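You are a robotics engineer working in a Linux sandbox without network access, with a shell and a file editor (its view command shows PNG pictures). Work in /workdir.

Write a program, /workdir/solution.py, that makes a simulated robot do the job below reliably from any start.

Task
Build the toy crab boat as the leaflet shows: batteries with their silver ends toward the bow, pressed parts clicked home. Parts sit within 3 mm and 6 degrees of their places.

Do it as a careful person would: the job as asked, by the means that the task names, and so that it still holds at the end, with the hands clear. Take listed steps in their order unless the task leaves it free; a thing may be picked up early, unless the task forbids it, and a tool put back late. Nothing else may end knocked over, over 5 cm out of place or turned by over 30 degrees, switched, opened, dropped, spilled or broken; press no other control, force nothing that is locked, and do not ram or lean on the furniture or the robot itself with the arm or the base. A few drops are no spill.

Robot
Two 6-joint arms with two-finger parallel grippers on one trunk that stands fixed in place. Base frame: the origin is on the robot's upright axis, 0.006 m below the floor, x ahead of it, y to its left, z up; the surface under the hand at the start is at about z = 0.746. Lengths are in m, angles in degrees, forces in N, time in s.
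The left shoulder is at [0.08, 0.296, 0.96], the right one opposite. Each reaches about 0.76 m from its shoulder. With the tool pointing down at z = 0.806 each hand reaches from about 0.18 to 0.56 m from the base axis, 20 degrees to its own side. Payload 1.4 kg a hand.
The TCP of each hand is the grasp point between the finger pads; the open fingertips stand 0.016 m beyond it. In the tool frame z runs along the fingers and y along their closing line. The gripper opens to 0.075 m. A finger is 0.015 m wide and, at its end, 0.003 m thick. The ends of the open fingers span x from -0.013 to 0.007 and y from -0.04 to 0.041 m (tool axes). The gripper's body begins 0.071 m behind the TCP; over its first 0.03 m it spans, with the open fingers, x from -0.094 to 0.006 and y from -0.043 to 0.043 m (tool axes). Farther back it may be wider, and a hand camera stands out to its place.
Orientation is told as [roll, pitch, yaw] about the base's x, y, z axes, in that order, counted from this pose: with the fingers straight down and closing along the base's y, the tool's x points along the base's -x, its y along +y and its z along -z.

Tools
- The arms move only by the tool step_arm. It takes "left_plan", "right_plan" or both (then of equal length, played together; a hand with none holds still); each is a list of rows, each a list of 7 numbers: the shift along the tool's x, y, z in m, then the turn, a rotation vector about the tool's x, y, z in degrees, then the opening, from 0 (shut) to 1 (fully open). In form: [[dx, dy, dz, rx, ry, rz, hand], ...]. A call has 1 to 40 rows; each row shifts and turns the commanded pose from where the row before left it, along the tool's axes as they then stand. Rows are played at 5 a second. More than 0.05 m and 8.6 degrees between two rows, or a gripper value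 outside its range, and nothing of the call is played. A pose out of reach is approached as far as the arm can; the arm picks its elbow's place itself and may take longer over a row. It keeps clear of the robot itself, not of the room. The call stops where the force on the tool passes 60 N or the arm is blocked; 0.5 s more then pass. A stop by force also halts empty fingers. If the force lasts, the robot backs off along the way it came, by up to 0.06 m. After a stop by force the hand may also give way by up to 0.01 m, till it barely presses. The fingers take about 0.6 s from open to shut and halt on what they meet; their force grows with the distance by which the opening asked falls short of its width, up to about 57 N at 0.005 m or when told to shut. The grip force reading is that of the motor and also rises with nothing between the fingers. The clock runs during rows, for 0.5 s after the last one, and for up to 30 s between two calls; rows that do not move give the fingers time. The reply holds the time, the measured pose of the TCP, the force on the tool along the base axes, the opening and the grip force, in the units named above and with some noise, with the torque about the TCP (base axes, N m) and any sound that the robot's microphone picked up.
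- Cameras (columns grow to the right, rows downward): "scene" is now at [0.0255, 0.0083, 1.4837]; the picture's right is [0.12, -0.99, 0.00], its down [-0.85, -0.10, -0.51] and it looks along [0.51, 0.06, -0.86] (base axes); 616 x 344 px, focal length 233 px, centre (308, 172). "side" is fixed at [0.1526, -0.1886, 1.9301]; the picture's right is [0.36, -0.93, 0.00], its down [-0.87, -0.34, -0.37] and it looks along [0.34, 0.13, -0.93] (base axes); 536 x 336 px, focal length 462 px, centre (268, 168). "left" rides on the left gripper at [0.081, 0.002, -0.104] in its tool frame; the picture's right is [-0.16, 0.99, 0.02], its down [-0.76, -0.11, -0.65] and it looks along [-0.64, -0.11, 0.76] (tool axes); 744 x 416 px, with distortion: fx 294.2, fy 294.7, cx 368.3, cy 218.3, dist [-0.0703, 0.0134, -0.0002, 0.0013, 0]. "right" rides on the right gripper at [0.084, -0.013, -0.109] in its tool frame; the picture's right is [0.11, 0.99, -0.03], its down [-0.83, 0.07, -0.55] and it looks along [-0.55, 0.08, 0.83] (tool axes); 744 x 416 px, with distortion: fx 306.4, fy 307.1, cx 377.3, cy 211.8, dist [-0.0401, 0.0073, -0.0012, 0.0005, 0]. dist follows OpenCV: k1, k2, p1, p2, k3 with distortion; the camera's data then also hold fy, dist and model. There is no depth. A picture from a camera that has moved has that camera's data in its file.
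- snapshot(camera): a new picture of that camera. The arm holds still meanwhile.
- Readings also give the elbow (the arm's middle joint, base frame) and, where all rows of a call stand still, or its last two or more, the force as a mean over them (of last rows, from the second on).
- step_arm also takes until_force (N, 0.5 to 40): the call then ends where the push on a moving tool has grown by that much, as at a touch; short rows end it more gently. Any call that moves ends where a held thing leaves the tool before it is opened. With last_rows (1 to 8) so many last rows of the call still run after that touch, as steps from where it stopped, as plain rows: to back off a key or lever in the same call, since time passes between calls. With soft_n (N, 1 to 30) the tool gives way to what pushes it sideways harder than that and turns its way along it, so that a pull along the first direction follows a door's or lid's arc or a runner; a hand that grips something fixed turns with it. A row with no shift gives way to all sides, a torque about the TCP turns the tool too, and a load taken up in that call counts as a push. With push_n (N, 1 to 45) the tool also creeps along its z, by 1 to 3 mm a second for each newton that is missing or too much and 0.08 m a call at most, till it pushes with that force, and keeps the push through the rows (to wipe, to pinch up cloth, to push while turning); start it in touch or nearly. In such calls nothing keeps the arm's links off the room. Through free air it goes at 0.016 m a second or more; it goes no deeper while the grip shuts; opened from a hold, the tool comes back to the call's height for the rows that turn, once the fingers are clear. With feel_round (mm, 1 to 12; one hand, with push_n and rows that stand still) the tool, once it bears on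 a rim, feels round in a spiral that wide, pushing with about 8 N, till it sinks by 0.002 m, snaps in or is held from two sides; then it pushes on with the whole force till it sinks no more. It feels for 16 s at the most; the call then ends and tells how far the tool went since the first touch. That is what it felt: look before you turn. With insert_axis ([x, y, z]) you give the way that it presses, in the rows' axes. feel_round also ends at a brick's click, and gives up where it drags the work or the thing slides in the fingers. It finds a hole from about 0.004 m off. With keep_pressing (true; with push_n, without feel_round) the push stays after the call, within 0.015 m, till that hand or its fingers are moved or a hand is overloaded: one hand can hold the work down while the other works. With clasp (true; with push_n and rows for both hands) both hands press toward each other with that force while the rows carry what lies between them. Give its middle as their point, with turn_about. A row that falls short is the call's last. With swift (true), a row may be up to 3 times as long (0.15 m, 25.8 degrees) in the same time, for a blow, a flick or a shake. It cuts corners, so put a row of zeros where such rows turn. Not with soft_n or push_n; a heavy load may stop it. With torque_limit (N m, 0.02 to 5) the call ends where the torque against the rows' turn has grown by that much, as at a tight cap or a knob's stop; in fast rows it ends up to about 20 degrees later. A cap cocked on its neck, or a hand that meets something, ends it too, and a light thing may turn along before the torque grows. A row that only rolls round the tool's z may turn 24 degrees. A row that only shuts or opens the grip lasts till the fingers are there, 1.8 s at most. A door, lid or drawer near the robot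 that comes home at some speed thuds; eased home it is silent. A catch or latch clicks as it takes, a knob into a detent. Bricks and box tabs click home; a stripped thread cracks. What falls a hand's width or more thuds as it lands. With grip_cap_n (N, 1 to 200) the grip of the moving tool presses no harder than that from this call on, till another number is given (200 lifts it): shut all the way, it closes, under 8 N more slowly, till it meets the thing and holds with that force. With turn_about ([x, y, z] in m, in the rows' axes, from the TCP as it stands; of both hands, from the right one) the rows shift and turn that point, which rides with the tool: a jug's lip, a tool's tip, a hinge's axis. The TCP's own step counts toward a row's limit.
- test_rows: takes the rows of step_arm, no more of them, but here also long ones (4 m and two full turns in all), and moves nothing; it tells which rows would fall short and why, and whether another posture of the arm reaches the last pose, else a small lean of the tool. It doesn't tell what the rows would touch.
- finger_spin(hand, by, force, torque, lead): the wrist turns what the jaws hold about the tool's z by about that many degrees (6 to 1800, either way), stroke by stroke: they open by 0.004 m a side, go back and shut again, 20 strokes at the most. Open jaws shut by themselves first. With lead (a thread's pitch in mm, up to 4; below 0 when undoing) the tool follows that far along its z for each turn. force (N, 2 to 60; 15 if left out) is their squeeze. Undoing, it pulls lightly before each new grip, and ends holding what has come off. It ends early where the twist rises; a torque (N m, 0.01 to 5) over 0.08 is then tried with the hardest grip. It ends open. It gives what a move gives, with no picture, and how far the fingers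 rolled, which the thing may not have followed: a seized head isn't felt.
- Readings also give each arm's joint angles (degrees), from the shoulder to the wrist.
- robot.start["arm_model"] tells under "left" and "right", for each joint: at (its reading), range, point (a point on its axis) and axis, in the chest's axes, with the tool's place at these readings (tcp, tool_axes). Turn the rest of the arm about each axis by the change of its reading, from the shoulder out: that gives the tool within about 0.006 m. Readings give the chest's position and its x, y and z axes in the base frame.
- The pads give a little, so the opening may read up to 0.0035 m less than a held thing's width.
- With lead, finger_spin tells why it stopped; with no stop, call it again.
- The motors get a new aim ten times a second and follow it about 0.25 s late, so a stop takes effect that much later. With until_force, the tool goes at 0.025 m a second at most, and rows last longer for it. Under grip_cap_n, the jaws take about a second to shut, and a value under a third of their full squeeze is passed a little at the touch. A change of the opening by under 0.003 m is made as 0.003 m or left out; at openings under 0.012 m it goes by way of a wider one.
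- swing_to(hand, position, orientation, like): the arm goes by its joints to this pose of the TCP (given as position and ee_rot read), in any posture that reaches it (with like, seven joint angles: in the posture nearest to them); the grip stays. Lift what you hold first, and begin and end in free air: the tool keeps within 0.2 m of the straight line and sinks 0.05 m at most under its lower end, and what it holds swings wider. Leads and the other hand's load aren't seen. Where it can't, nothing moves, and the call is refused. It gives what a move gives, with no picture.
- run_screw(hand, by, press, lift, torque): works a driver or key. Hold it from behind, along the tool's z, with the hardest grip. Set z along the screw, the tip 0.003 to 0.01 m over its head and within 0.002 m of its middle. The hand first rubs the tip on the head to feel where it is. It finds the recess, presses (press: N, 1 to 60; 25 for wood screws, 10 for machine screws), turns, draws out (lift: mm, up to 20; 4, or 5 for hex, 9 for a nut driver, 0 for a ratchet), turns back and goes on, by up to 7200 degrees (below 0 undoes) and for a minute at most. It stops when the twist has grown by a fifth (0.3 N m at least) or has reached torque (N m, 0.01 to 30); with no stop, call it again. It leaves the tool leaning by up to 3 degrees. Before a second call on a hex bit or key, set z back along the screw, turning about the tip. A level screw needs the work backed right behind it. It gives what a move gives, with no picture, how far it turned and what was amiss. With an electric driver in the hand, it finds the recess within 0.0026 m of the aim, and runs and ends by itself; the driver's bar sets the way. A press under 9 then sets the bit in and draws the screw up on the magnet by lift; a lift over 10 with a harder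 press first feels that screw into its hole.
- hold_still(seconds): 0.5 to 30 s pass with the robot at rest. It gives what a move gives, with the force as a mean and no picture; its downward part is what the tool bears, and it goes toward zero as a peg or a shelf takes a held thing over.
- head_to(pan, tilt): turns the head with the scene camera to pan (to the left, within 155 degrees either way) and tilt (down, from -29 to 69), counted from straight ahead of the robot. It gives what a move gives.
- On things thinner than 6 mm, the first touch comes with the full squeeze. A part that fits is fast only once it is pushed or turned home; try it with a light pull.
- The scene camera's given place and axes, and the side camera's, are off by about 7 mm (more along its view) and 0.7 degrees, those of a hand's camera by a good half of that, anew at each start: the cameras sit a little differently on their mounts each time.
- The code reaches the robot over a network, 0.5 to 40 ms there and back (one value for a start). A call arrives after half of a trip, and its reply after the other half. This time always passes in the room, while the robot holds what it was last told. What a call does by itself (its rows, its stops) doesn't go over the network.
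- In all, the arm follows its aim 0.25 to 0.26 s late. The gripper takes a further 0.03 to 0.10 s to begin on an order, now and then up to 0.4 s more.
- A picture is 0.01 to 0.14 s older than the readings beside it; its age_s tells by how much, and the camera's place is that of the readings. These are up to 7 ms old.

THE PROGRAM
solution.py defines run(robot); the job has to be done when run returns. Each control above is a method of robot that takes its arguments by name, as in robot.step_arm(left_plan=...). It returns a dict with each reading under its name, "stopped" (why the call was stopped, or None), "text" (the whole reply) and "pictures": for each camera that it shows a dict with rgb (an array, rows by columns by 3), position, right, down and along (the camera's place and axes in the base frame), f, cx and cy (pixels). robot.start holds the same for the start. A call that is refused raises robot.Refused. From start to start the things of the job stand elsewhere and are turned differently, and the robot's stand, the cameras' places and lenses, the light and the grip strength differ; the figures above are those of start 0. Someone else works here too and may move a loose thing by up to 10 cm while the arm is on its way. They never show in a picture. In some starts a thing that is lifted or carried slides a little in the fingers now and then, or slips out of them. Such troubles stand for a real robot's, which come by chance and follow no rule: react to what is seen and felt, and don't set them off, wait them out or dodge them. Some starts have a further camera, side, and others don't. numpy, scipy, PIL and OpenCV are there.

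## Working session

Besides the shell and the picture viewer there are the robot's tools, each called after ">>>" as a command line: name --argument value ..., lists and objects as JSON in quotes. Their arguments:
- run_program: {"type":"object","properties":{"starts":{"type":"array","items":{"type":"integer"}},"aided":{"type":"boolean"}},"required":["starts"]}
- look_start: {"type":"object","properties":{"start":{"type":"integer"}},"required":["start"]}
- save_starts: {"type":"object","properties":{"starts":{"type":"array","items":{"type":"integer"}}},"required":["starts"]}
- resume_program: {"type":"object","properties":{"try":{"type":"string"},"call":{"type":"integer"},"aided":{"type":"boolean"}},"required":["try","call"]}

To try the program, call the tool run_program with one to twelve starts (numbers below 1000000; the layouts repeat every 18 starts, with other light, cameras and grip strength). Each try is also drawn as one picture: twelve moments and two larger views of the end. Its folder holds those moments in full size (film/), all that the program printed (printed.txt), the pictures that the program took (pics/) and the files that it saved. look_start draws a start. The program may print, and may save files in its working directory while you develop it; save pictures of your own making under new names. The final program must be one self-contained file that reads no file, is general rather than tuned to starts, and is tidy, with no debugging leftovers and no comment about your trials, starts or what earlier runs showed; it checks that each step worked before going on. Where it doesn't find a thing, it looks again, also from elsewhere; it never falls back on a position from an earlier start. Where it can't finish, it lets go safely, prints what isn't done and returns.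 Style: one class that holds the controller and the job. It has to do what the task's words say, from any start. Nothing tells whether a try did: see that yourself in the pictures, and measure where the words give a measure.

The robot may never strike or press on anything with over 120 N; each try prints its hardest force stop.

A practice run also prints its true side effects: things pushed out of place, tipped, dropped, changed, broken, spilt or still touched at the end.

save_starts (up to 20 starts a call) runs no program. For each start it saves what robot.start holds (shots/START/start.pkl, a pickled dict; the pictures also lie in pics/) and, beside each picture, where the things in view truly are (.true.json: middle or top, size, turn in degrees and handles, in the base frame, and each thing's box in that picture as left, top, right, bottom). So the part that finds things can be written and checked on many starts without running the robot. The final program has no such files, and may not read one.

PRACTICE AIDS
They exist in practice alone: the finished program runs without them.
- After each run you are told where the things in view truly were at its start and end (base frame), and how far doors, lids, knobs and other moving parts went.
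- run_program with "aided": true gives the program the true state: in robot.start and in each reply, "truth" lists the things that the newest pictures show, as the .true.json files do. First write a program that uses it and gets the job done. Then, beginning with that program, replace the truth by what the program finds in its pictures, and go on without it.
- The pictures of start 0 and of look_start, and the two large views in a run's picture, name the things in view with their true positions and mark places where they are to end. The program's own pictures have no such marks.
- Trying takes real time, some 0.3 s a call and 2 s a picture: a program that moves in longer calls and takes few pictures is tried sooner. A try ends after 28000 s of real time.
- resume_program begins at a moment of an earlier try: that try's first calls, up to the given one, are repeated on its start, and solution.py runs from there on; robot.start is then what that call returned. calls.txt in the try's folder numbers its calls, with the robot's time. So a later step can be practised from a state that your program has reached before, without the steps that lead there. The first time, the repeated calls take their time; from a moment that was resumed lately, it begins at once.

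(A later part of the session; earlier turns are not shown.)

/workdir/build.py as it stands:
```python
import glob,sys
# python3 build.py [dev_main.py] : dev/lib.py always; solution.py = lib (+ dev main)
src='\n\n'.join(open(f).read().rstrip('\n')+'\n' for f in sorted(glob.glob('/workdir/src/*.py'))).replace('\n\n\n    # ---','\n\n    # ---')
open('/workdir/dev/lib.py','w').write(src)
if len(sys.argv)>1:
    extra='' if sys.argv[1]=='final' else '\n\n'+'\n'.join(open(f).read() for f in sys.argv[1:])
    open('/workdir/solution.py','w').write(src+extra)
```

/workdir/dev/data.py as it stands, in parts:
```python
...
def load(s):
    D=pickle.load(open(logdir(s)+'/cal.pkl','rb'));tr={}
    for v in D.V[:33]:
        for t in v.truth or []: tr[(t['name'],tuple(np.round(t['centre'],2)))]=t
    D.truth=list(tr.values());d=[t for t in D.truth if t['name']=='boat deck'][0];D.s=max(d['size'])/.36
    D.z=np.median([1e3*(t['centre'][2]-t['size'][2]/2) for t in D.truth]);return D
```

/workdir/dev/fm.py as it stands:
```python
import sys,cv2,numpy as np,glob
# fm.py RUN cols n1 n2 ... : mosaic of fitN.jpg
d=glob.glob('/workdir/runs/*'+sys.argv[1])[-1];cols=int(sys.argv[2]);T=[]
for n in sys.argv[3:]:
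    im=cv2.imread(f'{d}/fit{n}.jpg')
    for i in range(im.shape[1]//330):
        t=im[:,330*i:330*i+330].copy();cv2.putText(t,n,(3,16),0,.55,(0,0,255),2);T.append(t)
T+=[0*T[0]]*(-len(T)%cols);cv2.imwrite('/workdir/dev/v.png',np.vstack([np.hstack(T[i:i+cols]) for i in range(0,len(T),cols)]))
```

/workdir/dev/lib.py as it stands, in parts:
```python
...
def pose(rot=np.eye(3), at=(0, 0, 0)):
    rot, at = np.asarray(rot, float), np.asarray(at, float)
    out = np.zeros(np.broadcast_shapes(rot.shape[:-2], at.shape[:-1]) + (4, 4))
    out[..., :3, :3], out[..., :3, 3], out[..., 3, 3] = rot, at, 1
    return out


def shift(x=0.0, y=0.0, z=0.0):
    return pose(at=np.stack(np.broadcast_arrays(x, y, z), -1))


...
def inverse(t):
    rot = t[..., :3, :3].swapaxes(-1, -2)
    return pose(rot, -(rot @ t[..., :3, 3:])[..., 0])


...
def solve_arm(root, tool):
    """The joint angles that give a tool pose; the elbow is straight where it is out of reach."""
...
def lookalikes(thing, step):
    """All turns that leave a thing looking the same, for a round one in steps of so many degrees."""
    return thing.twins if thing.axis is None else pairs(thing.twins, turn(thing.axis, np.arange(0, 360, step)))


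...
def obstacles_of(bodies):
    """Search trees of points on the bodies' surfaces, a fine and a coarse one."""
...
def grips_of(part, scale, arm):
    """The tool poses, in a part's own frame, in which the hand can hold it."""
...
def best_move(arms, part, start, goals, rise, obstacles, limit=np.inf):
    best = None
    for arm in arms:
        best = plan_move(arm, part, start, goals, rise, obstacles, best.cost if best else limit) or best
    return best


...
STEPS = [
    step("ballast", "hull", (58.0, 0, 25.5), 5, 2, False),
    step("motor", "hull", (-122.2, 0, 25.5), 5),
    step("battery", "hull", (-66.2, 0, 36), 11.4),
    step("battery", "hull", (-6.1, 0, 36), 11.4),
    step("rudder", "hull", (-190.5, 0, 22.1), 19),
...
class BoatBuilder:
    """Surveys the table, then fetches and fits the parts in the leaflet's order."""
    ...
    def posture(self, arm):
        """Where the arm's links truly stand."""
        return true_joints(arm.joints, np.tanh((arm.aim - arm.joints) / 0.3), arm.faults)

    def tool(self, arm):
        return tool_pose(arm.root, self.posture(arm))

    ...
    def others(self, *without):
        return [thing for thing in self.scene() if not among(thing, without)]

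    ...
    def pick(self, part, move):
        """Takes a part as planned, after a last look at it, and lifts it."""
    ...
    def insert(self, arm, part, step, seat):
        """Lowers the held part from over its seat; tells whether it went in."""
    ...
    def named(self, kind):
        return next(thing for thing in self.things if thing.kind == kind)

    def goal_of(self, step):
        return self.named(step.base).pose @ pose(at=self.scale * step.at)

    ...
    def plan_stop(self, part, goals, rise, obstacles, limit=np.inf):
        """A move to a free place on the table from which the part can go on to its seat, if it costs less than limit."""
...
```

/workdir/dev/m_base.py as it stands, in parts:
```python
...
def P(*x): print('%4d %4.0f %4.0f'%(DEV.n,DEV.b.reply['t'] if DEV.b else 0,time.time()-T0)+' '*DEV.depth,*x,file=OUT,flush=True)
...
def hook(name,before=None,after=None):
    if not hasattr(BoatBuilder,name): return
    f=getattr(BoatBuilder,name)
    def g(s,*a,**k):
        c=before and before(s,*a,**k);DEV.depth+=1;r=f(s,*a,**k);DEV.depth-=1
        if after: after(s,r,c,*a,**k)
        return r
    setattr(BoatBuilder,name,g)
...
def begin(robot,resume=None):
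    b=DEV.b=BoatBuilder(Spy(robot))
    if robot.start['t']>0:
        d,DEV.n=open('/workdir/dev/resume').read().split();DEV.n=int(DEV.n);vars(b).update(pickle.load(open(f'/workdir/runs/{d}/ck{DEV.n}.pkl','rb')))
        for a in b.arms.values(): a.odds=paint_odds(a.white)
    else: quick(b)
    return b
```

```bash
cd /workdir; cat src/20_camera.py src/30_mesh.py
```

```text
# ---------------------------------------------------------------- cameras

def camera_pose(picture):
    u, _, v = np.linalg.svd(np.stack([picture["right"], picture["down"], picture["along"]], 1))
    return pose(u @ v, 1000 * np.array(picture["position"]))


def new_view(picture):
    """A picture with its lens and the pose that the robot gives for it."""
    return Record(rgb=np.ascontiguousarray(picture["rgb"], np.uint8), pose=camera_pose(picture),
                  focal=np.array([picture["f"], picture.get("fy", picture["f"])], float),
                  centre=np.array([picture["cx"], picture["cy"]], float) - 0.5,
                  dist=np.array(picture.get("dist", np.zeros(5)), float))


def to_pixels(view, local):
    """Where points, given in the camera's axes, show in its picture."""
    flat = np.clip(local[..., :2] / np.maximum(local[..., 2:], 1e-3), -3, 3)
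    x, y = flat[..., 0], flat[..., 1]
    k1, k2, p1, p2, _ = view.dist
    r2 = x * x + y * y
    near = np.minimum(r2, 3.0)
    grow = 1 + near * (k1 + k2 * near)
    return np.stack([x * grow + 2 * p1 * x * y + p2 * (r2 + 2 * x * x),
                     y * grow + 2 * p2 * x * y + p1 * (r2 + 2 * y * y)], -1) * view.focal + view.centre


def to_rays(view, pixels):
    """Directions of pixels in the camera's axes, at a depth of one."""
    lens = np.array([[view.focal[0], 0, view.centre[0]], [0, view.focal[1], view.centre[1]], [0, 0, 1]])
    flat = cv2.undistortPointsIter(np.array(pixels, float).reshape(-1, 1, 2), lens, view.dist, None, None,
                                   (cv2.TERM_CRITERIA_COUNT, 12, 0)).reshape(-1, 2)
    return np.c_[flat, np.ones(len(flat))]


def in_picture(view, pixels, border=2):
    rows, columns = view.rgb.shape[:2]
    return ((pixels >= border) & (pixels <= (columns - 1 - border, rows - 1 - border))).all(-1)


def sample(image, pixels):
    """The image's values between its pixels."""
    flat = np.reshape(pixels, (-1, 2))
    block = np.zeros((len(flat) // 256 + 1, 256, 2), np.float32)
    block.reshape(-1, 2)[:len(flat)] = flat
    out = cv2.remap(image, block, None, cv2.INTER_LINEAR, borderMode=cv2.BORDER_REPLICATE)
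    return out.reshape((-1,) + image.shape[2:])[:len(flat)].reshape(pixels.shape[:-1] + image.shape[2:])


# ---------------------------------------------------------------- calibration

# The faults of an arm's readings, six numbers a row: the joints' offsets, their sag for each N m,
# their play, the camera's misplacement on its bracket, and the arm's on the trunk.
FAULT_MEAN = np.array([[0, 0, 0, 0, 0, 0], [0, .05, .03, .42, .95, .3], [-.18, -.07, -.045, -.08, -.045, -.08],
                       [0, 0, 0, 0, 0, 0], [0, 0, 0, 0, 0, 0]])
FAULT_SPREAD = np.array([[1.2, 1.2, .8, .8, 2.2, 2], [.01, .025, .04, .12, .3, .1], [.04, .03, .03, .03, .03, .03],
                         [2.5, 2.5, 5, .008, .008, .008], [1.5, 1.5, 1.5, .002, .002, .002]])
WRIST_PLAY = np.array([0, 0, 0, .07, .11, 0])


def true_joints(joints, lean, faults):
    """Where the links stand when the motors read joints and lag their aim to the side given by lean."""
    torque = gravity_torque(arm_frames(np.eye(4), joints))
    return joints + faults[0] + faults[1] * torque + faults[2] * lean + WRIST_PLAY * np.tanh(torque / .03)


def find_marks(view, mask):
    """Distinct spots of a picture: their rays and descriptors."""
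    sift = cv2.SIFT_create(1200, contrastThreshold=0.02, enable_precise_upscale=True)
    spots, words = sift.detectAndCompute(view.rgb, mask)
    if len(spots) < 20:
        return np.zeros((0, 3)), np.zeros((0, 128), np.float32)
    return to_rays(view, [spot.pt for spot in spots]), np.sqrt(words / words.sum(1, keepdims=True))


def match_marks(one, two, turned):
    """Indices of the marks that two pictures share; turned is about the rotation between the cameras."""
    if not (len(one[0]) and len(two[0])):
        return []
    like = one[1] @ two[1].T
    rows, best = np.arange(len(like)), like.argmax(1)
    first = like[rows, best]
    mutual = first >= like.max(0)[best]
    like[rows, best] = 0
    rows = rows[mutual & (1 - first < 0.55 * (1 - like.max(1)))]
    if len(rows) < 15:
        return []
    essential, good = cv2.findEssentialMat(one[0][rows, :2], two[0][best[rows], :2], np.eye(3),
                                           cv2.USAC_FAST, 0.999, 1 / 300)
    if good is None or good.sum() < 14:
        return []
    if min(apart(pose(rot), turned)[1] for rot in cv2.decomposeEssentialMat(essential[:3])[:2]) > 16:
        return []
    rows = rows[good.ravel() > 0]
    return zip(rows, best[rows])


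def track_marks(views, marks):
    """Marks seen in three pictures or more: for each sighting the picture, the mark's number and the ray."""
    first = np.cumsum([0] + [len(rays) for rays, _ in marks])
    links = np.array([(first[i] + a, first[j] + b) for i, j in itertools.combinations(range(len(views)), 2)
                      for a, b in match_marks(marks[i], marks[j], inverse(views[j].pose) @ views[i].pose)])
    graph = sparse.coo_matrix((np.ones(len(links)), links.reshape(-1, 2).T), (first[-1], first[-1]))
    track = connected_components(graph, directed=False)[1]
    picture = np.repeat(np.arange(len(views)), np.diff(first))
    sightings = np.bincount(track)
    pictures = np.bincount(np.unique(np.c_[track, picture], axis=0)[:, 0])
    keep = ((sightings >= 3) & (sightings == pictures))[track]
    return picture[keep], np.unique(track[keep], return_inverse=True)[1], np.vstack([m[0] for m in marks])[keep]


def triangulate(cameras, track, rays):
    way, origin = unit((cameras[:, :3, :3] @ rays[..., None])[..., 0]), cameras[:, :3, 3]
    across = np.eye(3) * (1 + 1e-5) - way[:, :, None] * way[:, None]
    normal, known = np.zeros((track.max() + 1, 3, 3)), np.zeros((track.max() + 1, 3, 1))
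    np.add.at(normal, track, across)
    np.add.at(known, track, across @ (origin + 1000 * way)[..., None])
    points = np.linalg.solve(normal, known)[..., 0]
    behind = dot(points[track] - origin, way) < 40
    points[track[behind]] = (origin + 1500 * way)[behind]
    return points


def bundle_adjust(views, sightings, predict):
    """Both arms' faults, from marks seen in many pictures; predict(faults) gives the cameras' poses.

    Also gives the pose of each picture, the marks' places and the share of sightings that fit."""
    picture, track, rays = sightings
    count, marks = len(views), track.max() + 1
    mean, spread = np.tile(FAULT_MEAN.ravel(), 2), np.tile(FAULT_SPREAD.ravel(), 2)
    slack = np.ravel([[.3] * 3 + [.0011] * 3 if view.hand else [8] * 3 + [.013] * 3 for view in views])
    faults, cameras, blocks = mean.copy(), predict(mean), np.arange(len(rays) + 1)
    for step, blur in enumerate([30] * 5 + [10] * 5 + [3] * 5 + [1] * 5 + [.5] * 6):
        if step % 5 == 0:
            points = triangulate(cameras[picture], track, rays) if blur > .5 else points
            back = inverse(predict(faults))
            effect = np.array([six_of(back @ predict(faults + d)).ravel() * 1e4 for d in 1e-4 * np.eye(len(mean))]).T
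        back = inverse(cameras)[picture]
        local = carry(back, points[track][:, None])[:, 0]
        depth = np.maximum(local[:, 2:], 20)
        miss = 300 * (local[:, :2] / depth - rays[:, :2])
        weight = (local[:, 2] > 20) / np.hypot(blur, length(miss))
        lens = np.concatenate([np.eye(2) / depth[..., None], -(local[:, :2] / depth ** 2)[..., None]], 2)
        lens *= 300 * weight[:, None, None]
        by_point = lens @ back[:, :3, :3]
        a = sparse.bsr_matrix((np.concatenate([-lens, lens @ skew(local)], 2), picture, blocks),
                              shape=(2 * len(rays), 6 * count))
        b = sparse.bsr_matrix((by_point, track, blocks), shape=(2 * len(rays), 3 * marks))
        own = np.tile(np.eye(3) * (3e-6 if blur < 3 else 3e-7), (marks, 1, 1))
        np.add.at(own, track, by_point.swapaxes(1, 2) @ by_point)
        own = sparse.bsr_matrix((np.linalg.inv(own), np.arange(marks), np.arange(marks + 1)))
        error, mixed = (miss * weight[:, None]).ravel(), a.T @ b
        astray = six_of(inverse(predict(faults)) @ cameras).ravel() / slack
        trust = np.repeat(1 / np.sqrt(1 + length(astray.reshape(-1, 6)) ** 2 / 50), 6)
        tie = np.hstack([np.eye(6 * count), -effect]) * (trust / slack)[:, None]
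        normal = tie.T @ tie + np.diag(np.r_[np.zeros(6 * count), spread ** -2])
        slope = tie.T @ (astray * trust) + np.r_[a.T @ error - mixed @ (own @ (b.T @ error)),
                                                 (faults - mean) / spread ** 2]
        normal[:6 * count, :6 * count] += (a.T @ a - mixed @ own @ mixed.T).toarray()
        change = -np.linalg.solve(normal, slope)
        points = points - (own @ (b.T @ error + mixed.T @ change[:6 * count])).reshape(-1, 3)
        cameras, faults = cameras @ nudge(change[:6 * count].reshape(-1, 6)), faults + change[6 * count:]
    fits = length(miss) < 1
    return faults.reshape(2, -1, 6), cameras, points[np.bincount(track, fits) >= 3], fits.mean()
# ---------------------------------------------------------------- meshes

PAINTS = {
    "any": (0, 0, 0, 9, 9, 9),
    "robot": (0, 0, 0, 9, 9, 9),
    "table": (-0.18, 0.004, 0.007, 0.21, 0.02, 0.015),
    "wood": (-0.32, 0.078, 0.13, 0.36, 0.063, 0.015),
    "brown": (-0.89, 0.1, 0.109, 0.53, 0.081, 0.015),
    "slipway": (-0.98, 0.087, 0.129, 0.51, 0.04, 0.023),
    "spar": (-0.67, 0.125, 0.16, 0.34, 0.063, 0.015),
    "blue": (-1.04, 0.045, 0.017, 0.36, 0.044, 0.044),
    "oxide": (-0.88, 0.257, 0.151, 0.42, 0.097, 0.017),
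    "black": (-1.22, 0.092, 0.115, 0.52, 0.12, 0.032),
    "white": (-0.0, 0.018, 0.019, 0.3, 0.038, 0.015),
    "shade": (-0.57, 0.02, 0.039, 0.35, 0.02, 0.015),
    "steel": (-0.32, 0.006, 0.004, 0.38, 0.02, 0.015),
    "lead": (-0.68, 0.007, 0.002, 0.43, 0.02, 0.015),
    "brass": (-0.53, 0.065, 0.183, 0.46, 0.083, 0.041),
    "red": (-0.65, 0.322, 0.169, 0.28, 0.089, 0.022),
    "cell": (-1.05, -0.136, 0.042, 0.42, 0.05, 0.016),
    "green": (-0.7, -0.116, 0.042, 0.27, 0.043, 0.015),
    "net": (-0.85, 0.218, 0.205, 0.38, 0.068, 0.021),
    "orange": (-0.34, 0.186, 0.144, 0.38, 0.19, 0.015),
    "yellow": (-0.59, 0.108, 0.216, 0.25, 0.05, 0.018),
    "rope": (-0.13, 0.033, 0.087, 0.22, 0.033, 0.015),
    "glass": (-1.17, -0.007, -0.004, 0.52, 0.031, 0.016),
    "red lamp": (-0.66, 0.403, 0.204, 0.23, 0.098, 0.029),
    "green lamp": (-0.65, -0.26, 0.077, 0.29, 0.064, 0.02),
}
PAINT = {name: number for number, name in enumerate(PAINTS)}
PAINT_TABLE = np.array(list(PAINTS.values()), np.float32)
ALONG_X, ALONG_Y = turn(Y, 90), turn(X, 90)


def loft(rings, paints, at=np.eye(4), hollow=False):
    """A skin over rings of corners, capped at both ends or, if hollow, closed from the last ring to the first.

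    There is one paint for all, one for each band, or one for each facet."""
    rings = np.array(rings, float)
    count, size = rings.shape[:2]
    here = np.arange(count * size).reshape(count, size)
    ahead, bands = np.roll(here, -1, 1), count if hollow else count - 1
    a, b, c, d = here[:bands], ahead[:bands], np.roll(ahead, -1, 0)[:bands], np.roll(here, -1, 0)[:bands]
    paints = np.vectorize(PAINT.get)(paints)
    paints = np.broadcast_to(paints[:, None] if paints.ndim == 1 else paints, a.shape)
    faces, colours = [np.stack([a, b, c], -1), np.stack([a, c, d], -1)], [paints, paints]
    if not hollow:
        hub = np.full(size, count * size)
        faces += [np.stack([hub, ahead[0], here[0]], -1)[None], np.stack([hub + 1, here[-1], ahead[-1]], -1)[None]]
        colours += [paints[:1], paints[-1:]]
    corners = np.vstack([*rings, rings[0].mean(0), rings[-1].mean(0)])
    return carry(at, corners), np.vstack(faces).reshape(-1, 3), np.vstack(colours).ravel()


def oblong(long, wide, z):
    return [(a * long / 2, b * wide / 2, z) for a, b in ((1, 1), (-1, 1), (-1, -1), (1, -1))]


def block(paint, x, y, long, wide, low, high):
    return loft([oblong(long, wide, low), oblong(long, wide, high)], paint, shift(x, y))


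def cushion(paint, x, long, wide, high, radius):
    """A block with rounded edges."""
    a = np.radians([b + c for b in (0, 90, 180, 270) for c in (0, 45, 90)])
    rings = [np.repeat(oblong(long - 2 * radius, wide - 2 * radius, z), 3, 0) + out * radius * np.c_[np.cos(a), np.sin(a), 0 * a]
             for out, z in ((0.05, 0), (0.7, 0.3 * radius), (1, radius), (1, high - radius), (0.7, high - 0.3 * radius), (0.05, high))]
    return loft(rings, paint, shift(x))


def fence(paint, x, long, wide, wall, low, high):
    inner = long - 2 * wall, wide - 2 * wall
    return loft([oblong(long, wide, low), oblong(long, wide, high), oblong(*inner, high), oblong(*inner, low)],
                paint, shift(x), hollow=True)


def lathe(paints, profile, at=np.eye(4), hollow=False, facets=24):
    a = np.arange(facets) * 2 * np.pi / facets
    circle = np.c_[np.cos(a), np.sin(a), 0 * a] / np.sinc(1 / facets)
    return loft([radius * circle + z * Z for radius, z in profile], paints, at, hollow)


def rod(paint, radius, low, high, at=np.eye(4)):
    return lathe(paint, [(radius, low), (radius, high)], at, facets=24 if radius > 5 else 12)


def peg(paint, x, y, radius, low, high, chamfer):
    return lathe(paint, [(radius, low), (radius, high - chamfer), (radius - chamfer, high)], shift(x, y), facets=16)


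def slab(paint, outline, low, high, at=np.eye(4), hub=None):
    """A plate; where its outline is notched, hub is a point from which all of the outline is in sight."""
    corners, faces, paints = loft([[(x, y, z) for x, y in outline] for z in (low, high)], paint)
    if hub:
        corners[-2:, :2] = hub
    return carry(at, corners), faces, paints


def mesh_of(solids, scale=1.0):
    """Joins solids, and lists their edges with the faces on either side."""
    first = np.cumsum([0] + [len(solid[0]) for solid in solids])
    corners = scale * np.vstack([solid[0] for solid in solids])
    faces = np.vstack([solid[1] + offset for solid, offset in zip(solids, first)])
    paints = np.concatenate([solid[2] for solid in solids])
    a, b, c = corners[faces.T]
    doubled = np.cross(b - a, c - a)
    normals = unit(doubled)
    sides = np.sort(np.stack([faces, np.roll(faces, -1, 1)], -1).reshape(-1, 2), 1)
    order = np.lexsort(sides.T)
    left, right = order[::2] // 3, order[1::2] // 3
    marked = (dot(normals[left], normals[right]) < 0.6) | (paints[left] != paints[right])
    kept = marked | (dot(normals[left], normals[right]) < 0.99999)
    middle = (corners.min(0) + corners.max(0)) / 2
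    return Record(corners=corners, faces=faces, paints=paints, normals=normals, areas=length(doubled) / 2,
                  edges=sides[order[::2]][kept], beside=np.c_[left, right][kept], marked=marked[kept],
                  middle=middle, radius=length(corners - middle).max())


def surface_points(mesh, count):
    """Points spread evenly over a mesh, and the faces that they lie on."""
    run = np.cumsum(mesh.areas)
    steps = (np.arange(count) + 0.5) * run[-1] / count
    face = np.searchsorted(run, steps)
    a, b, c = mesh.corners[mesh.faces[face].T]
    out, round_about = np.sqrt((run[face] - steps) / mesh.areas[face])[:, None], np.arange(count)[:, None] * 0.618034 % 1
    return a + out * (b - a + round_about * (c - b)), face
```

```bash
cd /workdir; cat dev/data.py dev/det.py dev/sub.py; dev/sm 022 | cut -c1-420
```

```text
import os;os.environ.setdefault('OPENBLAS_NUM_THREADS','1')
import sys;sys.path.insert(0,'/workdir/dev')
from lib import *
import kin0,pickle,glob,time
from mont import mont
np.set_printoptions(precision=2,suppress=True,linewidth=220)
def logdir(s): return '/workdir/runs/008_start9' if s=='c' else glob.glob(f'/workdir/runs/01[234]_start{s}')[0]
def views_of(L):
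    V=[];mount={}
    for l in L:
        v=new_view(l['pic']);r=l['read'];v.hand=l['cam'] if l['cam'] in SIDE else None;v.arms={};v.tag=l['tag'];v.truth=l['truth']
        for h in SIDE:
            T=pose(kin0.rpy(*r[h+'_ee_rot']),1e3*np.array(r[h+'_position']));q=kin0.canon(h,r[h+'_joint angles'])
            F=arm_frames(arm_root(h),q);J=jacobian(F,F[6,:3,3]);e=np.r_[T[:3,3]-F[6,:3,3],six_of(T@inverse(F[6]))[3:]];w=np.array([10]*3+[1000]*3)
            q=q+np.linalg.lstsq(np.r_[J*w[:,None],np.eye(6)/.04],np.r_[e*w,np.zeros(6)],rcond=None)[0]
            v.arms[h]=Record(joints=q,lean=np.tanh((kin0.ik(h,*l['cmd'][h])[0]-q)/.3),opening=1e3*r[h+'_opening'])
            if h==v.hand: mount.setdefault(h,[]).append(six_of(inverse(tool_pose(arm_root(h),q))@v.pose))
        V.append(v)
    return V,{h:nudge(np.mean(m,0)) for h,m in mount.items()},mount
def predictor(V,mount):
    base=np.array([v.pose for v in V]);I={h:[i for i,v in enumerate(V) if v.hand==h] for h in SIDE}
    Q={h:np.array([V[i].arms[h].joints for i in I[h]]) for h in SIDE};Ln={h:np.array([V[i].arms[h].lean for i in I[h]]) for h in SIDE}
    def predict(f):
        out=base.copy()
        for h,g in zip(SIDE,f.reshape(2,-1,6)): out[I[h]]=tool_pose(arm_root(h)@nudge(g[4]),true_joints(Q[h],Ln[h],g))@mount[h]@nudge(g[3])
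        return out
    return predict
if __name__=='__main__':
  cv2.setNumThreads(1)
  for s in sys.argv[1:]:
    t=time.time();V,mount,mm=views_of(pickle.load(open(logdir(s)+'/log.pkl','rb')) if s!='c' else pickle.load(open(logdir(9)+'/log.pkl','rb'))+pickle.load(open(logdir(s)+'/log.pkl','rb'))[2:95])
    masks={h:1-cv2.dilate((np.percentile([v.rgb.max(2) for v in V if v.hand==h],80,axis=0)<110).astype(np.uint8),np.ones((13,13))) for h in SIDE}
    f=logdir(s)+'/sight.pkl'
    if not os.path.exists(f): pickle.dump(track_marks(V,[find_marks(v,masks.get(v.hand)) for v in V]),open(f,'wb'))
    S=pickle.load(open(f,'rb'));t1=time.time();pr=predictor(V,mount)
    faults,C,P,share=bundle_adjust(V,S,pr);d,a=apart(pr(faults),C)
    print(s,len(S[0]),'min',np.bincount(S[0]).min(),'fit %.2f'%share,'res mm %.2f %.2f deg %.3f %.3f'%(np.median(d[1:]),d[1:].max(),np.median(a[1:]),a[1:].max()),'t %.0f %.0f'%(t1-t,time.time()-t1),flush=True)
    for v,c in zip(V,C):
        v.pose=c
        for h,g in zip(SIDE,faults): v.arms[h].frames=arm_frames(arm_root(h)@nudge(g[4]),true_joints(v.arms[h].joints,v.arms[h].lean,g))
    pickle.dump(Record(V=V,mount=mount,faults=faults,P=P),open(logdir(s)+'/cal.pkl','wb'))
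def load(s):
    D=pickle.load(open(logdir(s)+'/cal.pkl','rb'));tr={}
    for v in D.V[:33]:
        for t in v.truth or []: tr[(t['name'],tuple(np.round(t['centre'],2)))]=t
    D.truth=list(tr.values());d=[t for t in D.truth if t['name']=='boat deck'][0];D.s=max(d['size'])/.36
    D.z=np.median([1e3*(t['centre'][2]-t['size'][2]/2) for t in D.truth]);return D
from vis import *
def relevel(D,L):
    I=inverse(L)
    for v in D.V:
        v.pose=I@v.pose
        for b in v.robot: b.pose=I@b.pose
    for b in D.things: b.pose=I@b.pose
    D.P=carry(I,D.P);D.level=D.level@L
def detect(n):
    D=load(n);t0=time.time();D.V=V=prep(D);D.things=scene=[];D.level=np.eye(4);rng=np.random.default_rng(0);P=D.P
    relevel(D,plane_pose(P[(abs(P[:,0]-520)<230)&(abs(P[:,1]+50)<520)&(abs(P[:,2]-750)<45)],.04))
    for h in SIDE:
        w=table_white([v for v in V if v.hand==h]);o=paint_odds(w)
        for v in V:
            if v.hand==h: v.white,v.odds=w,o
    D.top=top=find_table_top(V);scene.append(find_leaflet(D.P,rng));s=1.;out='';gs=[]
    for k in('hull','deck','rack'):
        for v in V: index_colours(v,top,scene)
        b=new_thing(k,s);f=find_thing(V,b,open_spots(V,top,scene,top.min(0),(800,top[:,1].max()),12),scene,b.rests[:1],rng,stretch=.06 if k=='hull' else .02 if k=='deck' else 1e-6)
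        s*=f.grown;b=new_thing(k,s);b.pose=f.pose;b.f=f;scene.append(b);gs.append(s/D.s)
    relevel(D,plane_pose(np.vstack([carry(b.pose,[[-80,0,0],[80,0,0],[0,30,0],[0,-30,0]]) for b in scene[1:]]),.5));t1=time.time()
    for v in V: index_colours(v,top,scene)
    spots=open_spots(V,top,scene,top.min(0),(850,top[:,1].max()),4);ns=len(spots)
    for ps,k in itertools.product((0,1),list(DESIGNS)[3:]):
      for i in range(1+(k in('creel','battery'))-sum(b.kind==k for b in scene)):
        b=new_thing(k,s);R=b.rests if ps else b.rests[:3 if k=='rudder' else 2] if k in('rudder','mast','red light','green light') else b.rests[:1]
        f=find_thing(V,b,spots,scene,R,rng,(8,24)[ps])
        if not f: out+=' | no %s %d'%(k,ps);continue
        b.pose=f.pose;b.f=f;scene.append(b)
        for v in V: m=silhouette(v,[b]);v.code[m]=3*len(SHADES);v.grain[m]=0
        spots=spots[cKDTree(carry(b.pose,np.vstack([surface_points(b.mesh,600)[0]*[a,a,1] for a in(1,.6,.2)]))*[1,1,.3]).query(spots)[0]>6]
    _,T,P=pickle.load(open(logdir(n)+'/poses.pkl','rb'))
    for b in scene[1:]:
        e=[(length(carry(inverse(D.level)@p,b.mesh.middle)-carry(b.pose,b.mesh.middle)),apart(inverse(D.level)@p,b.pose@lookalikes(b,2))[1].min()) for k,p in P if k==b.kind]
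        if (e and (min(e)[0]>2.5 or min(e)[1]>6)) or b.f.score<.45: out+=' | %s %.2f %s'%(b.kind,b.f.score,np.round(min(e),0) if e else '')
    print(n,'t %.0f %.0f'%(t1-t0,time.time()-t1),'s %.3f %.3f'%tuple(gs[:2]),ns,out,flush=True)
    pickle.dump(Record(white={v.hand:v.white for v in V},s=s,level=D.level,top=top,leaflet=scene[0],P=[(b.kind,b.pose,b.f.score,0) for b in scene[1:]]),open(logdir(n)+'/det.pkl','wb'))
if __name__=='__main__':
    cv2.setNumThreads(1)
    for n in sys.argv[1:]: detect(n)
def sub(f,*pairs):
    f='/workdir/'+f;s=open(f).read()
    for a,b in zip(pairs[::2],pairs[1::2]):
        if isinstance(a,tuple):
            i=s.index(a[0]);j=s.index(a[1],i+1) if a[1] else len(s);s=s[:i]+b+s[j:]
        else:
            assert a in s,(f,a);s=s.replace(a,b)
    open(f,'w').write(s)
## 022_start14
2 ballast: <2R c12 w55> nopick s40 s140 locT <19R c12 w55> in m[-0.1 -0.6 0.5] 0.4 
47 motor: <47L c10 w24> <61L c16 w24> in PF[3.4 2.4 1.2 -0.6 -8.7 -15.3 1.8] m[-0.2 0.3 1] 1.5 
109 battery: <109L c17 w14> in !snap PT[3.4 -0.1 1.1] m[0.9 0.1 0.1] 0.5 
149 battery: <149R c14 w14> in !snap PT[-4.2 1.6 -0] m[-0.3 0.2 0.1] 0.3 
187 rudder: <187L c11 w14> <208L c12 w4> in PF[-0.3 -3 -7.3 -11.6 -15.1 -21.3 -6.8] m[-1.5 0.5 1.1] 1.0 
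241 deck: <241R c11 w50> x in !snap PT[0.8 -1.4 0] m[0.8 0.1 0.1] 0.4 
297 creel: <297L c12 w39> in PF[0.6 -0.9 -2.3 -6.6 -14.2 -16.5 -0.3] m[0.2 -0.1 -0.3] 0.9 
368 creel: <368L c11 w39> in PF[-0.3 -1.7 -2.9 -6.3 -14 -19.5 -3.7] m[-0.6 0.1 -1.1] 0.9 
419 drum: <419L c15 w18> x x in !(left hand): the arm was blocked; the  PF[-0.3 1.5 3.6 10.3 17.8 3.1 3] m[-0.3 0 0.2] 0.2 
503 hatch: <503R c12 w12> nopick locT <531R c12 w12> nopick s40 s140 locT <568R c12 w12> nopick s40 locT <601R c12 w12> in PF[0.8 -0.6 -1.3 -3.2 -12 -14.6 -0] FAILED
654 ring: <654R c19 w36> nopick s40 s140 s300 !right hand out of reach, approached as 684:NO WAY right [-9.3 61.3 26.1 63.9 -8.8 113] [-16.6 58.8 86.6 locF s40 s140 locT <704R c19 w36> nopick s40 locT <716R c20 w36> nopick FAILED
718 mast: <718L c11 w7> <741R c10 w7> in !(right hand): the arm was blocked; the PF[-0.1 -1.6 -2.9 -5.5 -13.4 -0.1 -0.3] m[-0.1 2.2 -1.2] 6.4 <774R c10 w7> in !(right hand): the arm was blocked; the PF[0.1 -1.3 -2.9 -5.4 -14 -0.1 -0.9] m[0.4 0.9 -0.2] 0.3 
811 wheelhouse: <811R c28 w57> <826R c13 w3> in PF[0 -0.6 -2 -3.8 -11.8 -13.9 -0.5] m[-0.6 0.5 -0.2] 0.5 
860 roof: <860L c9 w12> nopick s40 locT <894L c9 w12> nopick s40 locT <927L c9 w12> nopick s40 s140 locT <968L c9 w12> nopick FAILED
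 end 991 1813 1935
## 022_start16
2 ballast: <2L c12 w24> <21R c12 w24> in m[0.2 -0.1 0.2] 0.9 
52 motor: <52L c10 w24> <67L c15 w24> x x in !snap PT[-0.1 -1.6 -2.9 -5.6 -9 -17.9 -1.3] m[-0 0.6 -0.9] 1.1 
131 battery: <131L c21 w14> in !snap PT[-2.9 -1.5 4.2 0.7] m[-0.1 -0.2 0] 0.5 
178 battery: <178L c16 w14> <194R c13 w14> in !snap PT[-4.2 0.2 -0.5] m[-0.8 -0 0.1] 0.3 
233 rudder: <233L c13 w4> x x in PF[-1.2 -6.9 -12 -15.3 -19.2 -26.8 -10.4] m[1.3 -2.4 0.3] 11.1 <292L c13 w4> in PF[-1 -5.6 -11.1 -15.4 -19.1 -26.2 -11.7] m[-1.5 0.4 1.1] 0.7 
342 deck: <342R c9 w48> in PF[3.4 2.4 1.5 0.3 -6.7 -9.6 1.9] m[0.2 0.4 0.4] 1.2 
388 creel: <388L c11 w39> in PF[-1.4 -2.9 -4.4 -6.6 -11.3 -20.3 -2.6] m[0 0 -0.1] 0.5 
431 creel: <431R c13 w39> in PF[0.3 -1.2 -2.4 -5.3 -14.7 -22.1 -1.2] m[0.5 0.1 0] 0.4 
480 drum: <480L c14 w18> x x x x in !snap !(left hand): the arm was blocked; the  PT[0.6 2.3 4.4 8.5 17.3 1.4 1.7] m[-0.1 -0.4 0.3] 0.5 
596 hatch: <596R c11 w12> x x x x x PF[5.5 4.5 3.5 -0.9 -8.9 -11.1 1.7] m[-0.4 0.3 0] 0.7 
715 ring: <715R c19 w36> nopick s40 locT <727R c17 w36> nopick s40 locT <740R c18 w36> nopick s40 locT <752R c19 w36> nopick FAILED
754 mast: <754L c18 w7> in !(left hand): the arm was blocked; the  !(left hand): the arm was blocked; the  !(left hand): the arm was blocked; the  PF[-1.7 -4.2 -7.6 -12.7 -1.9 -1.6 -1.3] m[0.7 0.6 -0.1] 0.7 
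804 wheelhouse: <804R c14 w3> !right hand out of reach, approached as nopick s40 locT <837R c14 w3> x in !(right hand): the arm was blocked; the PF[-0.3 -1.7 -4.3 -8 -14 -0.2 -0.9] m[-0.2 0.3 -0.9] 1.4 
902 roof: <902L c12 w12> nopick s40 s140 s300 locF s40 s140 s300 locT <958L c12 w12> nopick s40 s140 s300 locF FAILED
 end 999 1839 2248
```

```bash
cd /workdir; dev/lg 022_start14 503 660 | head -60; dev/lg 022_start14 860 900; python3 dev/fm.py 022_start14 4 506 534 571 604 863 897 930 971 2>&1 | tail -1; ls runs/022_start14 | grep fit | tr '\n' ' ' | head -c 1500
```

```text
503 refit [61 65] [116 560] mv [-0.1 -0.1 0.2] 0.4 c [0.1 0.4 -0.5] [-0 -0.5 -0]
503 refit [61 64] [116 564] mv [-1.2 -0 1] 0.3 c [0.1 0.1 -0.4] [0.1 -0.3 0.1]
503 misfit [-0.3 0 0.2] 0.2
503 ===== drum True
503 ===== hatch
503 pick hatch [566.4 -478.5 0.4] up[0 -0 1] hd-97 right c12 w12 op[27.9 18.9] tilt 25>25 to[534.2 -40.1 76.6]
506 refit [43] [152] mv [2 2.7 0.1] 0.8 c
512 settle 5 8.5
518 settle 5 15.3
524 settle 5 15.7
527 picked False op 28.1 0.1
531 locate True [568.8 -475.3 -0] up[0 -0 1] hd-96
531 pick hatch [568.8 -475.3 -0] up[0 -0 1] hd-96 right c12 w12 op[27.9 18.9] tilt 25>25 to[534.2 -40.1 76.6]
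533 refit [44] [153] mv [-0.9 -2.6 0.1] 0.3 c
539 settle 5 3.1
545 settle 5 16.2
551 settle 5 13.6
554 picked False op 28.1 0.2
560 search 40 3 None
564 search 140 5 0.45
568 locate True [567.3 -478 -0.3] up[-0 0 1] hd83
568 pick hatch [567.3 -478 -0.3] up[-0 0 1] hd83 right c12 w12 op[27.9 18.9] tilt 25>25 to[534.2 -40.1 76.6]
570 refit [42] [152] mv [-1 -2.3 0.2] 0.3 c
576 settle 5 2.2
582 settle 5 15.1
588 settle 5 13.8
591 picked False op 28.1 0.0
597 search 40 3 0.41
601 locate True [548.8 -476.8 0.1] up[-0 0 1] hd105
601 pick hatch [548.8 -476.8 0.1] up[-0 0 1] hd105 right c12 w12 op[27.9 18.9] tilt 25>25 to[534.2 -40.1 76.6]
603 refit [45] [151] mv [-0.5 -0.4 0.2] 0.5 c
609 settle 5 4.7
615 settle 5 10.4
621 settle 5 12.1
623 picked True op 11.9 33.3
628 refit [47 66] [252 765] mv [-0.4 -0.4 1.2] 0.5 c [0.1 -0.4 -0.1] [-0 0.4 0.6] [-0.4 -0.3 -0.3]
635 settle 7 1.1
637 refit [40 64] [242 775] mv [0.7 -1.8 -0] 1.4 c [0.9 -1.7 -0.2] [-0.5 1.4 0.4] [-0.7 1.1 -0.1]
642 inserted True [-0.5 -0 3.4 -0.4 1.5 0.6] entry 5.8
650 pressed False [0.8 -0.6 -1.3 -3.2 -12 -14.6 -0] op 11.9
654 refit [58 68] [126 467] mv [-0.1 0.5 0] 0.3 c [0.1 -1.4 -0.8] [-0.4 0.2 0.3]
654 refit [59 69] [126 471] mv [-0.4 1.1 0.4] 1.1 c [-0 -0.4 -0.6] [-0.2 1 0.2]
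654 ===== hatch False
654 ===== ring
654 pick ring [642.1 -475.2 0] up[-0 -0 1] hd31 right c19 w36 op[51.8 42.8] tilt 34>35 to[571.2 -216.3 79.9]
656 refit [20] [123] mv [-3.2 0.2 0.2] 9.7 c
656 picked False op 51.8 0.1
860 refit [61 66] [115 409] mv [0.4 0.3 -0.1] 0.4 c [-0.7 -0.7 -0.6] [-0.1 -0.4 0.2]
860 refit [64 66] [91 409] mv [1.2 1.1 -0.4] 0.7 c [-0.2 -0.3 -0.6] [0.3 0.5 0.1]
860 misfit [-0.6 0.5 -0.2] 0.5
860 ===== wheelhouse True
860 ===== roof
860 pick roof [366.4 389.5 -0.5] up[-0 0 1] hd126 left c9 w12 op[27.7 18.7] tilt 5>5 to[304.7 41.6 0]
863 refit [47] [164] mv [0.7 -1.6 -0.5] 0.9 c
869 settle 5 10.3
875 settle 5 31.0
881 settle 5 29.3
884 picked False op 28.1 0.0
890 search 40 3 0.46
894 locate True [367.9 387.8 -1] up[-0 0 1] hd125
894 pick roof [367.9 387.8 -1] up[-0 0 1] hd125 left c9 w12 op[27.7 18.7] tilt 4>5 to[307 44.1 0]
896 refit [47] [165] mv [-1.1 0.9 -0.2] 0.8 c
AttributeError: 'NoneType' object has no attribute 'shape'
fit109.jpg fit109.pkl fit111.jpg fit111.pkl fit127.jpg fit127.pkl fit130.jpg fit130.pkl fit149.jpg fit149.pkl fit152.jpg fit152.pkl fit163.jpg fit163.pkl fit172.jpg fit172.pkl fit187.jpg fit187.pkl fit190.jpg fit190.pkl fit198.jpg fit198.pkl fit21.jpg fit21.pkl fit210.jpg fit210.pkl fit220.jpg fit220.pkl fit223.jpg fit223.pkl fit241.jpg fit241.pkl fit244.jpg fit244.pkl fit257.jpg fit257.pkl fit262.jpg fit262.pkl fit277.jpg fit277.pkl fit297.jpg fit297.pkl fit300.jpg fit300.pkl fit31.jpg fit31.pkl fit311.jpg fit311.pkl fit323.jpg fit323.pkl fit335.jpg fit335.pkl fit347.jpg fit347.pkl fit36.jpg fit36.pkl fit368.jpg fit368.pkl fit370.jpg fit370.pkl fit383.jpg fit383.pkl fit395.jpg fit395.pkl fit4.jpg fit4.pkl fit419.jpg fit419.pkl fit421.jpg fit421.pkl fit436.jpg fit436.pkl fit448.jpg fit448.pkl fit463.jpg fit463.pkl fit47.jpg fit47.pkl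 fit478.jpg fit478.pkl fit503.jpg fit503.pkl fit506.jpg fit506.pkl fit51.jpg fit51.pkl fit533.jpg fit533.pkl fit570.jpg fit570.pkl fit603.jpg fit603.pkl fit628.jpg fit628.pkl fit63.jpg fit63.pkl fit637.jpg fit637.pkl fit654.jpg fit654.pkl fit656.jpg fit656.pkl fit706.jpg fit706.pkl fit718.jpg fit718.pkl fit721.jpg fit721.pkl fit744.jpg fit744.pkl fit753.jpg fit753.pkl fit757.jpg fit757.pkl fit76.jpg fit76.pkl fit774.jpg fit774.pkl fit776.jpg fit776.pkl fit786.jpg fit786.pkl fit791.jpg fit791.pkl fit811.jpg fit811.pkl fit813.jpg fit813.pkl fit816.jpg fit816.pkl fit828.jpg fit828.pkl fit838.jpg fit838.pkl fit842.jpg fit842.pkl fit85.jpg fit85.pkl fi
```

```bash
cd /workdir; sed -n '861,885p' runs/022_start14/calls.txt | cut -c1-260; ls runs/022_start14 | grep -v -E '^fit|^ck' ; ls runs/022_start14/pics | tail -5; python3 dev/fm.py 022_start14 4 506 533 863 896
```

```text
861 1576.7 s step_arm
862 1579.7 s step_arm
863 1579.7 s snapshot
864 1581.9 s step_arm
865 1583.0 s step_arm
866 1584.2 s step_arm
867 1585.3 s step_arm
868 1586.4 s step_arm
869 1587.6 s step_arm
870 1589.5 s step_arm
871 1590.6 s step_arm
872 1591.8 s step_arm
873 1592.9 s step_arm
874 1594.0 s step_arm
875 1595.2 s step_arm
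876 1596.9 s step_arm
877 1598.1 s step_arm
878 1599.2 s step_arm
879 1600.3 s step_arm
880 1601.5 s step_arm
881 1602.6 s step_arm
882 1604.5 s step_arm
883 1606.1 s step_arm
884 1608.4 s step_arm
885 1611.1 s step_arm
calls.txt
film
film.png
log.txt
pics
printed.txt
solution.py
988_left.png
990_left.json
990_left.png
992_left.json
992_left.png
```

View /workdir/dev/v.png

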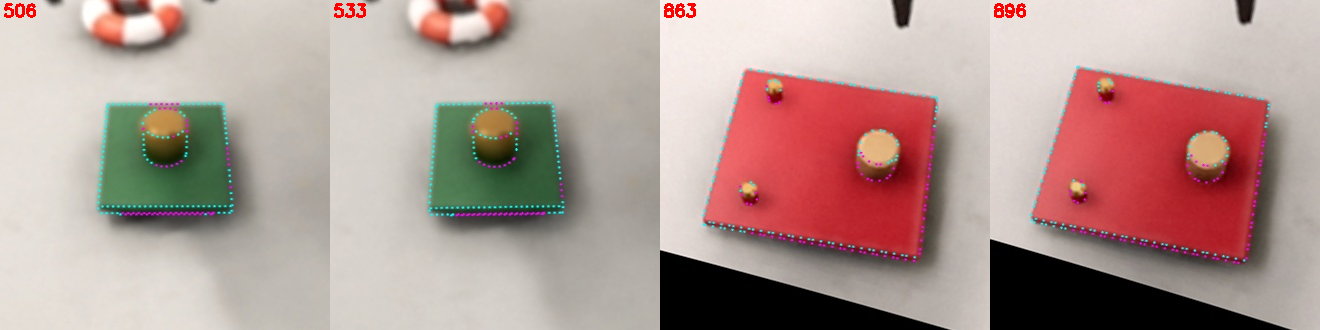

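```bash
cd /workdir; cat > dev/ck.py <<'EOF'
import os;os.environ.setdefault('OPENBLAS_NUM_THREADS','1')
import sys;sys.path.insert(0,'/workdir/dev')
from lib import *
import pickle,glob,time
np.set_printoptions(precision=1,suppress=True,linewidth=220)
def ck(run,n):
    b=BoatBuilder.__new__(BoatBuilder);vars(b).update(pickle.load(open(glob.glob('/workdir/runs/*'+run)[-1]+f'/ck{n}.pkl','rb')));return b
EOF
python3 - <<'EOF'
import sys;sys.path.insert(0,'/workdir/dev')
from ck import *
b=ck('022_start14',860);part=b.named('roof');st=STEPS[13]
goals, rise = shift(z=st.drop) @ b.goal_of(st) @ lookalikes(part, 10), st.entry + 25
ob=obstacles_of(b.others(part)+[b.trunk]);m=b.plan_stop(part,goals,rise,ob)
print(m.grip,m.start,m.centre,m.width);a=m.arm
for back in(55,16,0): print(solve_arm(a.root,m.start@m.grip@shift(z=-back)))
print(a.faults[0])
b2=ck('022_start14',894);print(b2.arms['left'].extra_lead)
EOF
python3 -c "
import json;d=json.load(open('/workdir/runs/022_start14/pics/863_left.json'));print(d)"
```

```text
[[ -0.3   1.    0.  -17.2]
 [  1.    0.3  -0.1   2.8]
 [ -0.1   0.   -1.   27.7]
 [  0.    0.    0.    1. ]] [[ -0.6  -0.8   0.  366.4]
 [  0.8  -0.6   0.  389.5]
 [ -0.    0.    1.   -0.5]
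 [  0.    0.    0.    1. ]] [-16.5   0.   17.9] 11.653022547102236
[ 15.6  24.6 110.6  42.    3.   35.1]
[ 15.9  29.9 113.1  34.2   3.   34.8]
[ 16.1  32.3 113.7  31.1   3.   34.6]
[ 0.8  0.5 -0.   1.  -1.  -0.3]
[[ 0.   0.8  0.1  0.8 -0.3  0.7]
 [ 0.8 -0.4  0.8 -0.4  0.6  0.1]]Traceback (most recent call last):
  File "<string>", line 2, in <module>
    import json;d=json.load(open('/workdir/runs/022_start14/pics/863_left.json'));print(d)
                            ~~~~^^^^^^^^^^^^^^^^^^^^^^^^^^^^^^^^^^^^^^^^^^^^^^^^
FileNotFoundError: [Errno 2] No such file or directory: '/workdir/runs/022_start14/pics/863_left.json'
```

```bash
cd /workdir; cat > dev/m_t.py <<'EOF'
def run(robot):
    b=begin(robot)
    def after(s,r,c,a,aims,**k): P('play',len(aims),s.tool(a)[:3,3],'q',a.joints,'lag',np.round(a.aim-a.joints,2)*10,'F',a.force)
    hook('play',None,after)
    hook('settle',lambda s,a,t,o,*x:P('target',(t@inverse(o))[:3,3],solve_arm(a.root,t@inverse(o)),s.posture(a)))
    part=b.named('roof');part.grips=grips_of(part,b.scale,b.arms['left']);ob=obstacles_of(b.others(part)+[b.trunk])
    m=best_move(b.arms.values(),part,part.pose,part.pose[None],40,ob);b.pick(part,m)
EOF
python3 build.py dev/m_base.py dev/m_t.py
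```

```text
(no output)
```

>>> run_program --starts '[14]' --aided true

```text
start 14: the program ran to its end; ended at 14 s after 8 calls; force stops 0; side effects: boat roof is still touched; picture: runs/023_start14/film.png
truly, at the start (base frame, m): ballast bar middle [0.505, -0.33, 0.755], turned 43.0 degrees; toy creel middle [0.407, 0.25, 0.761], turned -125.0 degrees; toy creel middle [0.346, 0.171, 0.761], turned -41.0 degrees; fish hatch middle [0.569, -0.482, 0.758], turned 83.0 degrees; winch drum middle [0.606, 0.256, 0.759], turned -107.0 degrees; wheelhouse middle [0.769, -0.444, 0.769], turned 71.0 degrees; smoke stack middle [0.423, -0.4, 0.765], turned 73.0 degrees; boat mast middle [0.604, 0.446, 0.815], turned 121.0 degrees; life ring middle [0.644, -0.479, 0.752], turned -60.0 degrees; boat rudder middle [0.638, 0.113, 0.769], turned -82.0 degrees; battery middle [0.262, 0.088, 0.754], turned -7.0 degrees; battery middle [0.42, 0.143, 0.754], turned 30.0 degrees; boat motor middle [0.506, 0.444, 0.757], turned -114.0 degrees; boat deck middle [0.371, -0.185, 0.76], turned -86.0 degrees; cabin roof middle [0.377, 0.388, 0.759], turned 125.0 degrees; red side light middle [0.222, 0.285, 0.754], turned 62.0 degrees
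truly, at the end (base frame, m): ballast bar middle [0.505, -0.33, 0.755], turned 43.0 degrees; toy creel middle [0.407, 0.25, 0.761], turned -125.0 degrees; toy creel middle [0.346, 0.171, 0.761], turned -41.0 degrees; fish hatch middle [0.569, -0.482, 0.758], turned 83.0 degrees; winch drum middle [0.606, 0.256, 0.759], turned -107.0 degrees; wheelhouse middle [0.769, -0.444, 0.769], turned 71.0 degrees; smoke stack middle [0.423, -0.4, 0.765], turned 73.0 degrees; boat mast middle [0.604, 0.446, 0.815], turned 121.0 degrees; life ring middle [0.644, -0.479, 0.752], turned -60.0 degrees; boat rudder middle [0.638, 0.113, 0.769], turned -82.0 degrees; battery middle [0.262, 0.088, 0.754], turned -7.0 degrees; battery middle [0.42, 0.143, 0.754], turned 30.0 degrees; boat motor middle [0.506, 0.444, 0.757], turned -114.0 degrees; boat deck middle [0.371, -0.185, 0.76], turned -86.0 degrees; cabin roof middle [0.376, 0.387, 0.797], turned 127.0 degrees; green side light middle [0.429, -0.45, 0.754], turned 46.0 degrees
```

```bash
cd /workdir; dev/lg 023_start14 | head -50
```

```text
2 pick roof [366.4 389.5 -0.5] up[-0 0 1] hd126 left c9 w12 op[27.7 18.7] tilt 5>5 to[366.4 389.5 -0.5]
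3 play 11 [368.8 373.9 81.8] q [13 24.5 109.7 40.3 1.7 7.3] lag [-4.5 9.4 8.5 -8.6 6.5 5.2] F [0 0 0.9]
4 refit [50] [167] mv [0.5 0.3 -0.1] 0.8 c
5 play 7 [372.1 374.4 42.3] q [13.3 30.4 111.3 33.4 1.5 7.1] lag [2.1 11.7 3.9 -4.7 -6.2 -8.6] F [-0.5 -0.1 2.3]
5 target [373.2 375.5 43] [14.2 31.3 110.9 34.8 0.4 6.6] [14 31.2 111.3 34.6 0.5 6.9]
6 play 5 [374 375 26.7] q [13.4 33 111.3 30.9 1.4 6.7] lag [5.2 9 9.1 -9.5 -6.9 -4.7] F [-0.2 -0.7 1]
6 target [374.3 375.8 27.1] [14.2 33.7 111.6 31.8 0.4 6.6] [14 33.9 111.4 32.1 0.4 6.5]
6 target [374.3 375.8 27.1] [14.2 33.7 111.6 31.8 0.4 6.6] [14 33.9 111.4 32.1 0.4 6.5]
7 play 4 [374 375.4 26.7] q [13.6 33 111.4 30.8 1.1 6.7] lag [3.1 9.3 8.6 -8.6 -3.5 -4.1] F [0.3 -0.5 4.7]
8 play 7 [374 375.4 65] q [13.6 28 108.6 38.8 1 6.7] lag [2 -17.4 -9.4 8 -3.2 -2.6] F [-0.5 -0.2 -1.8]
8 picked True op 11.1 32.7
```

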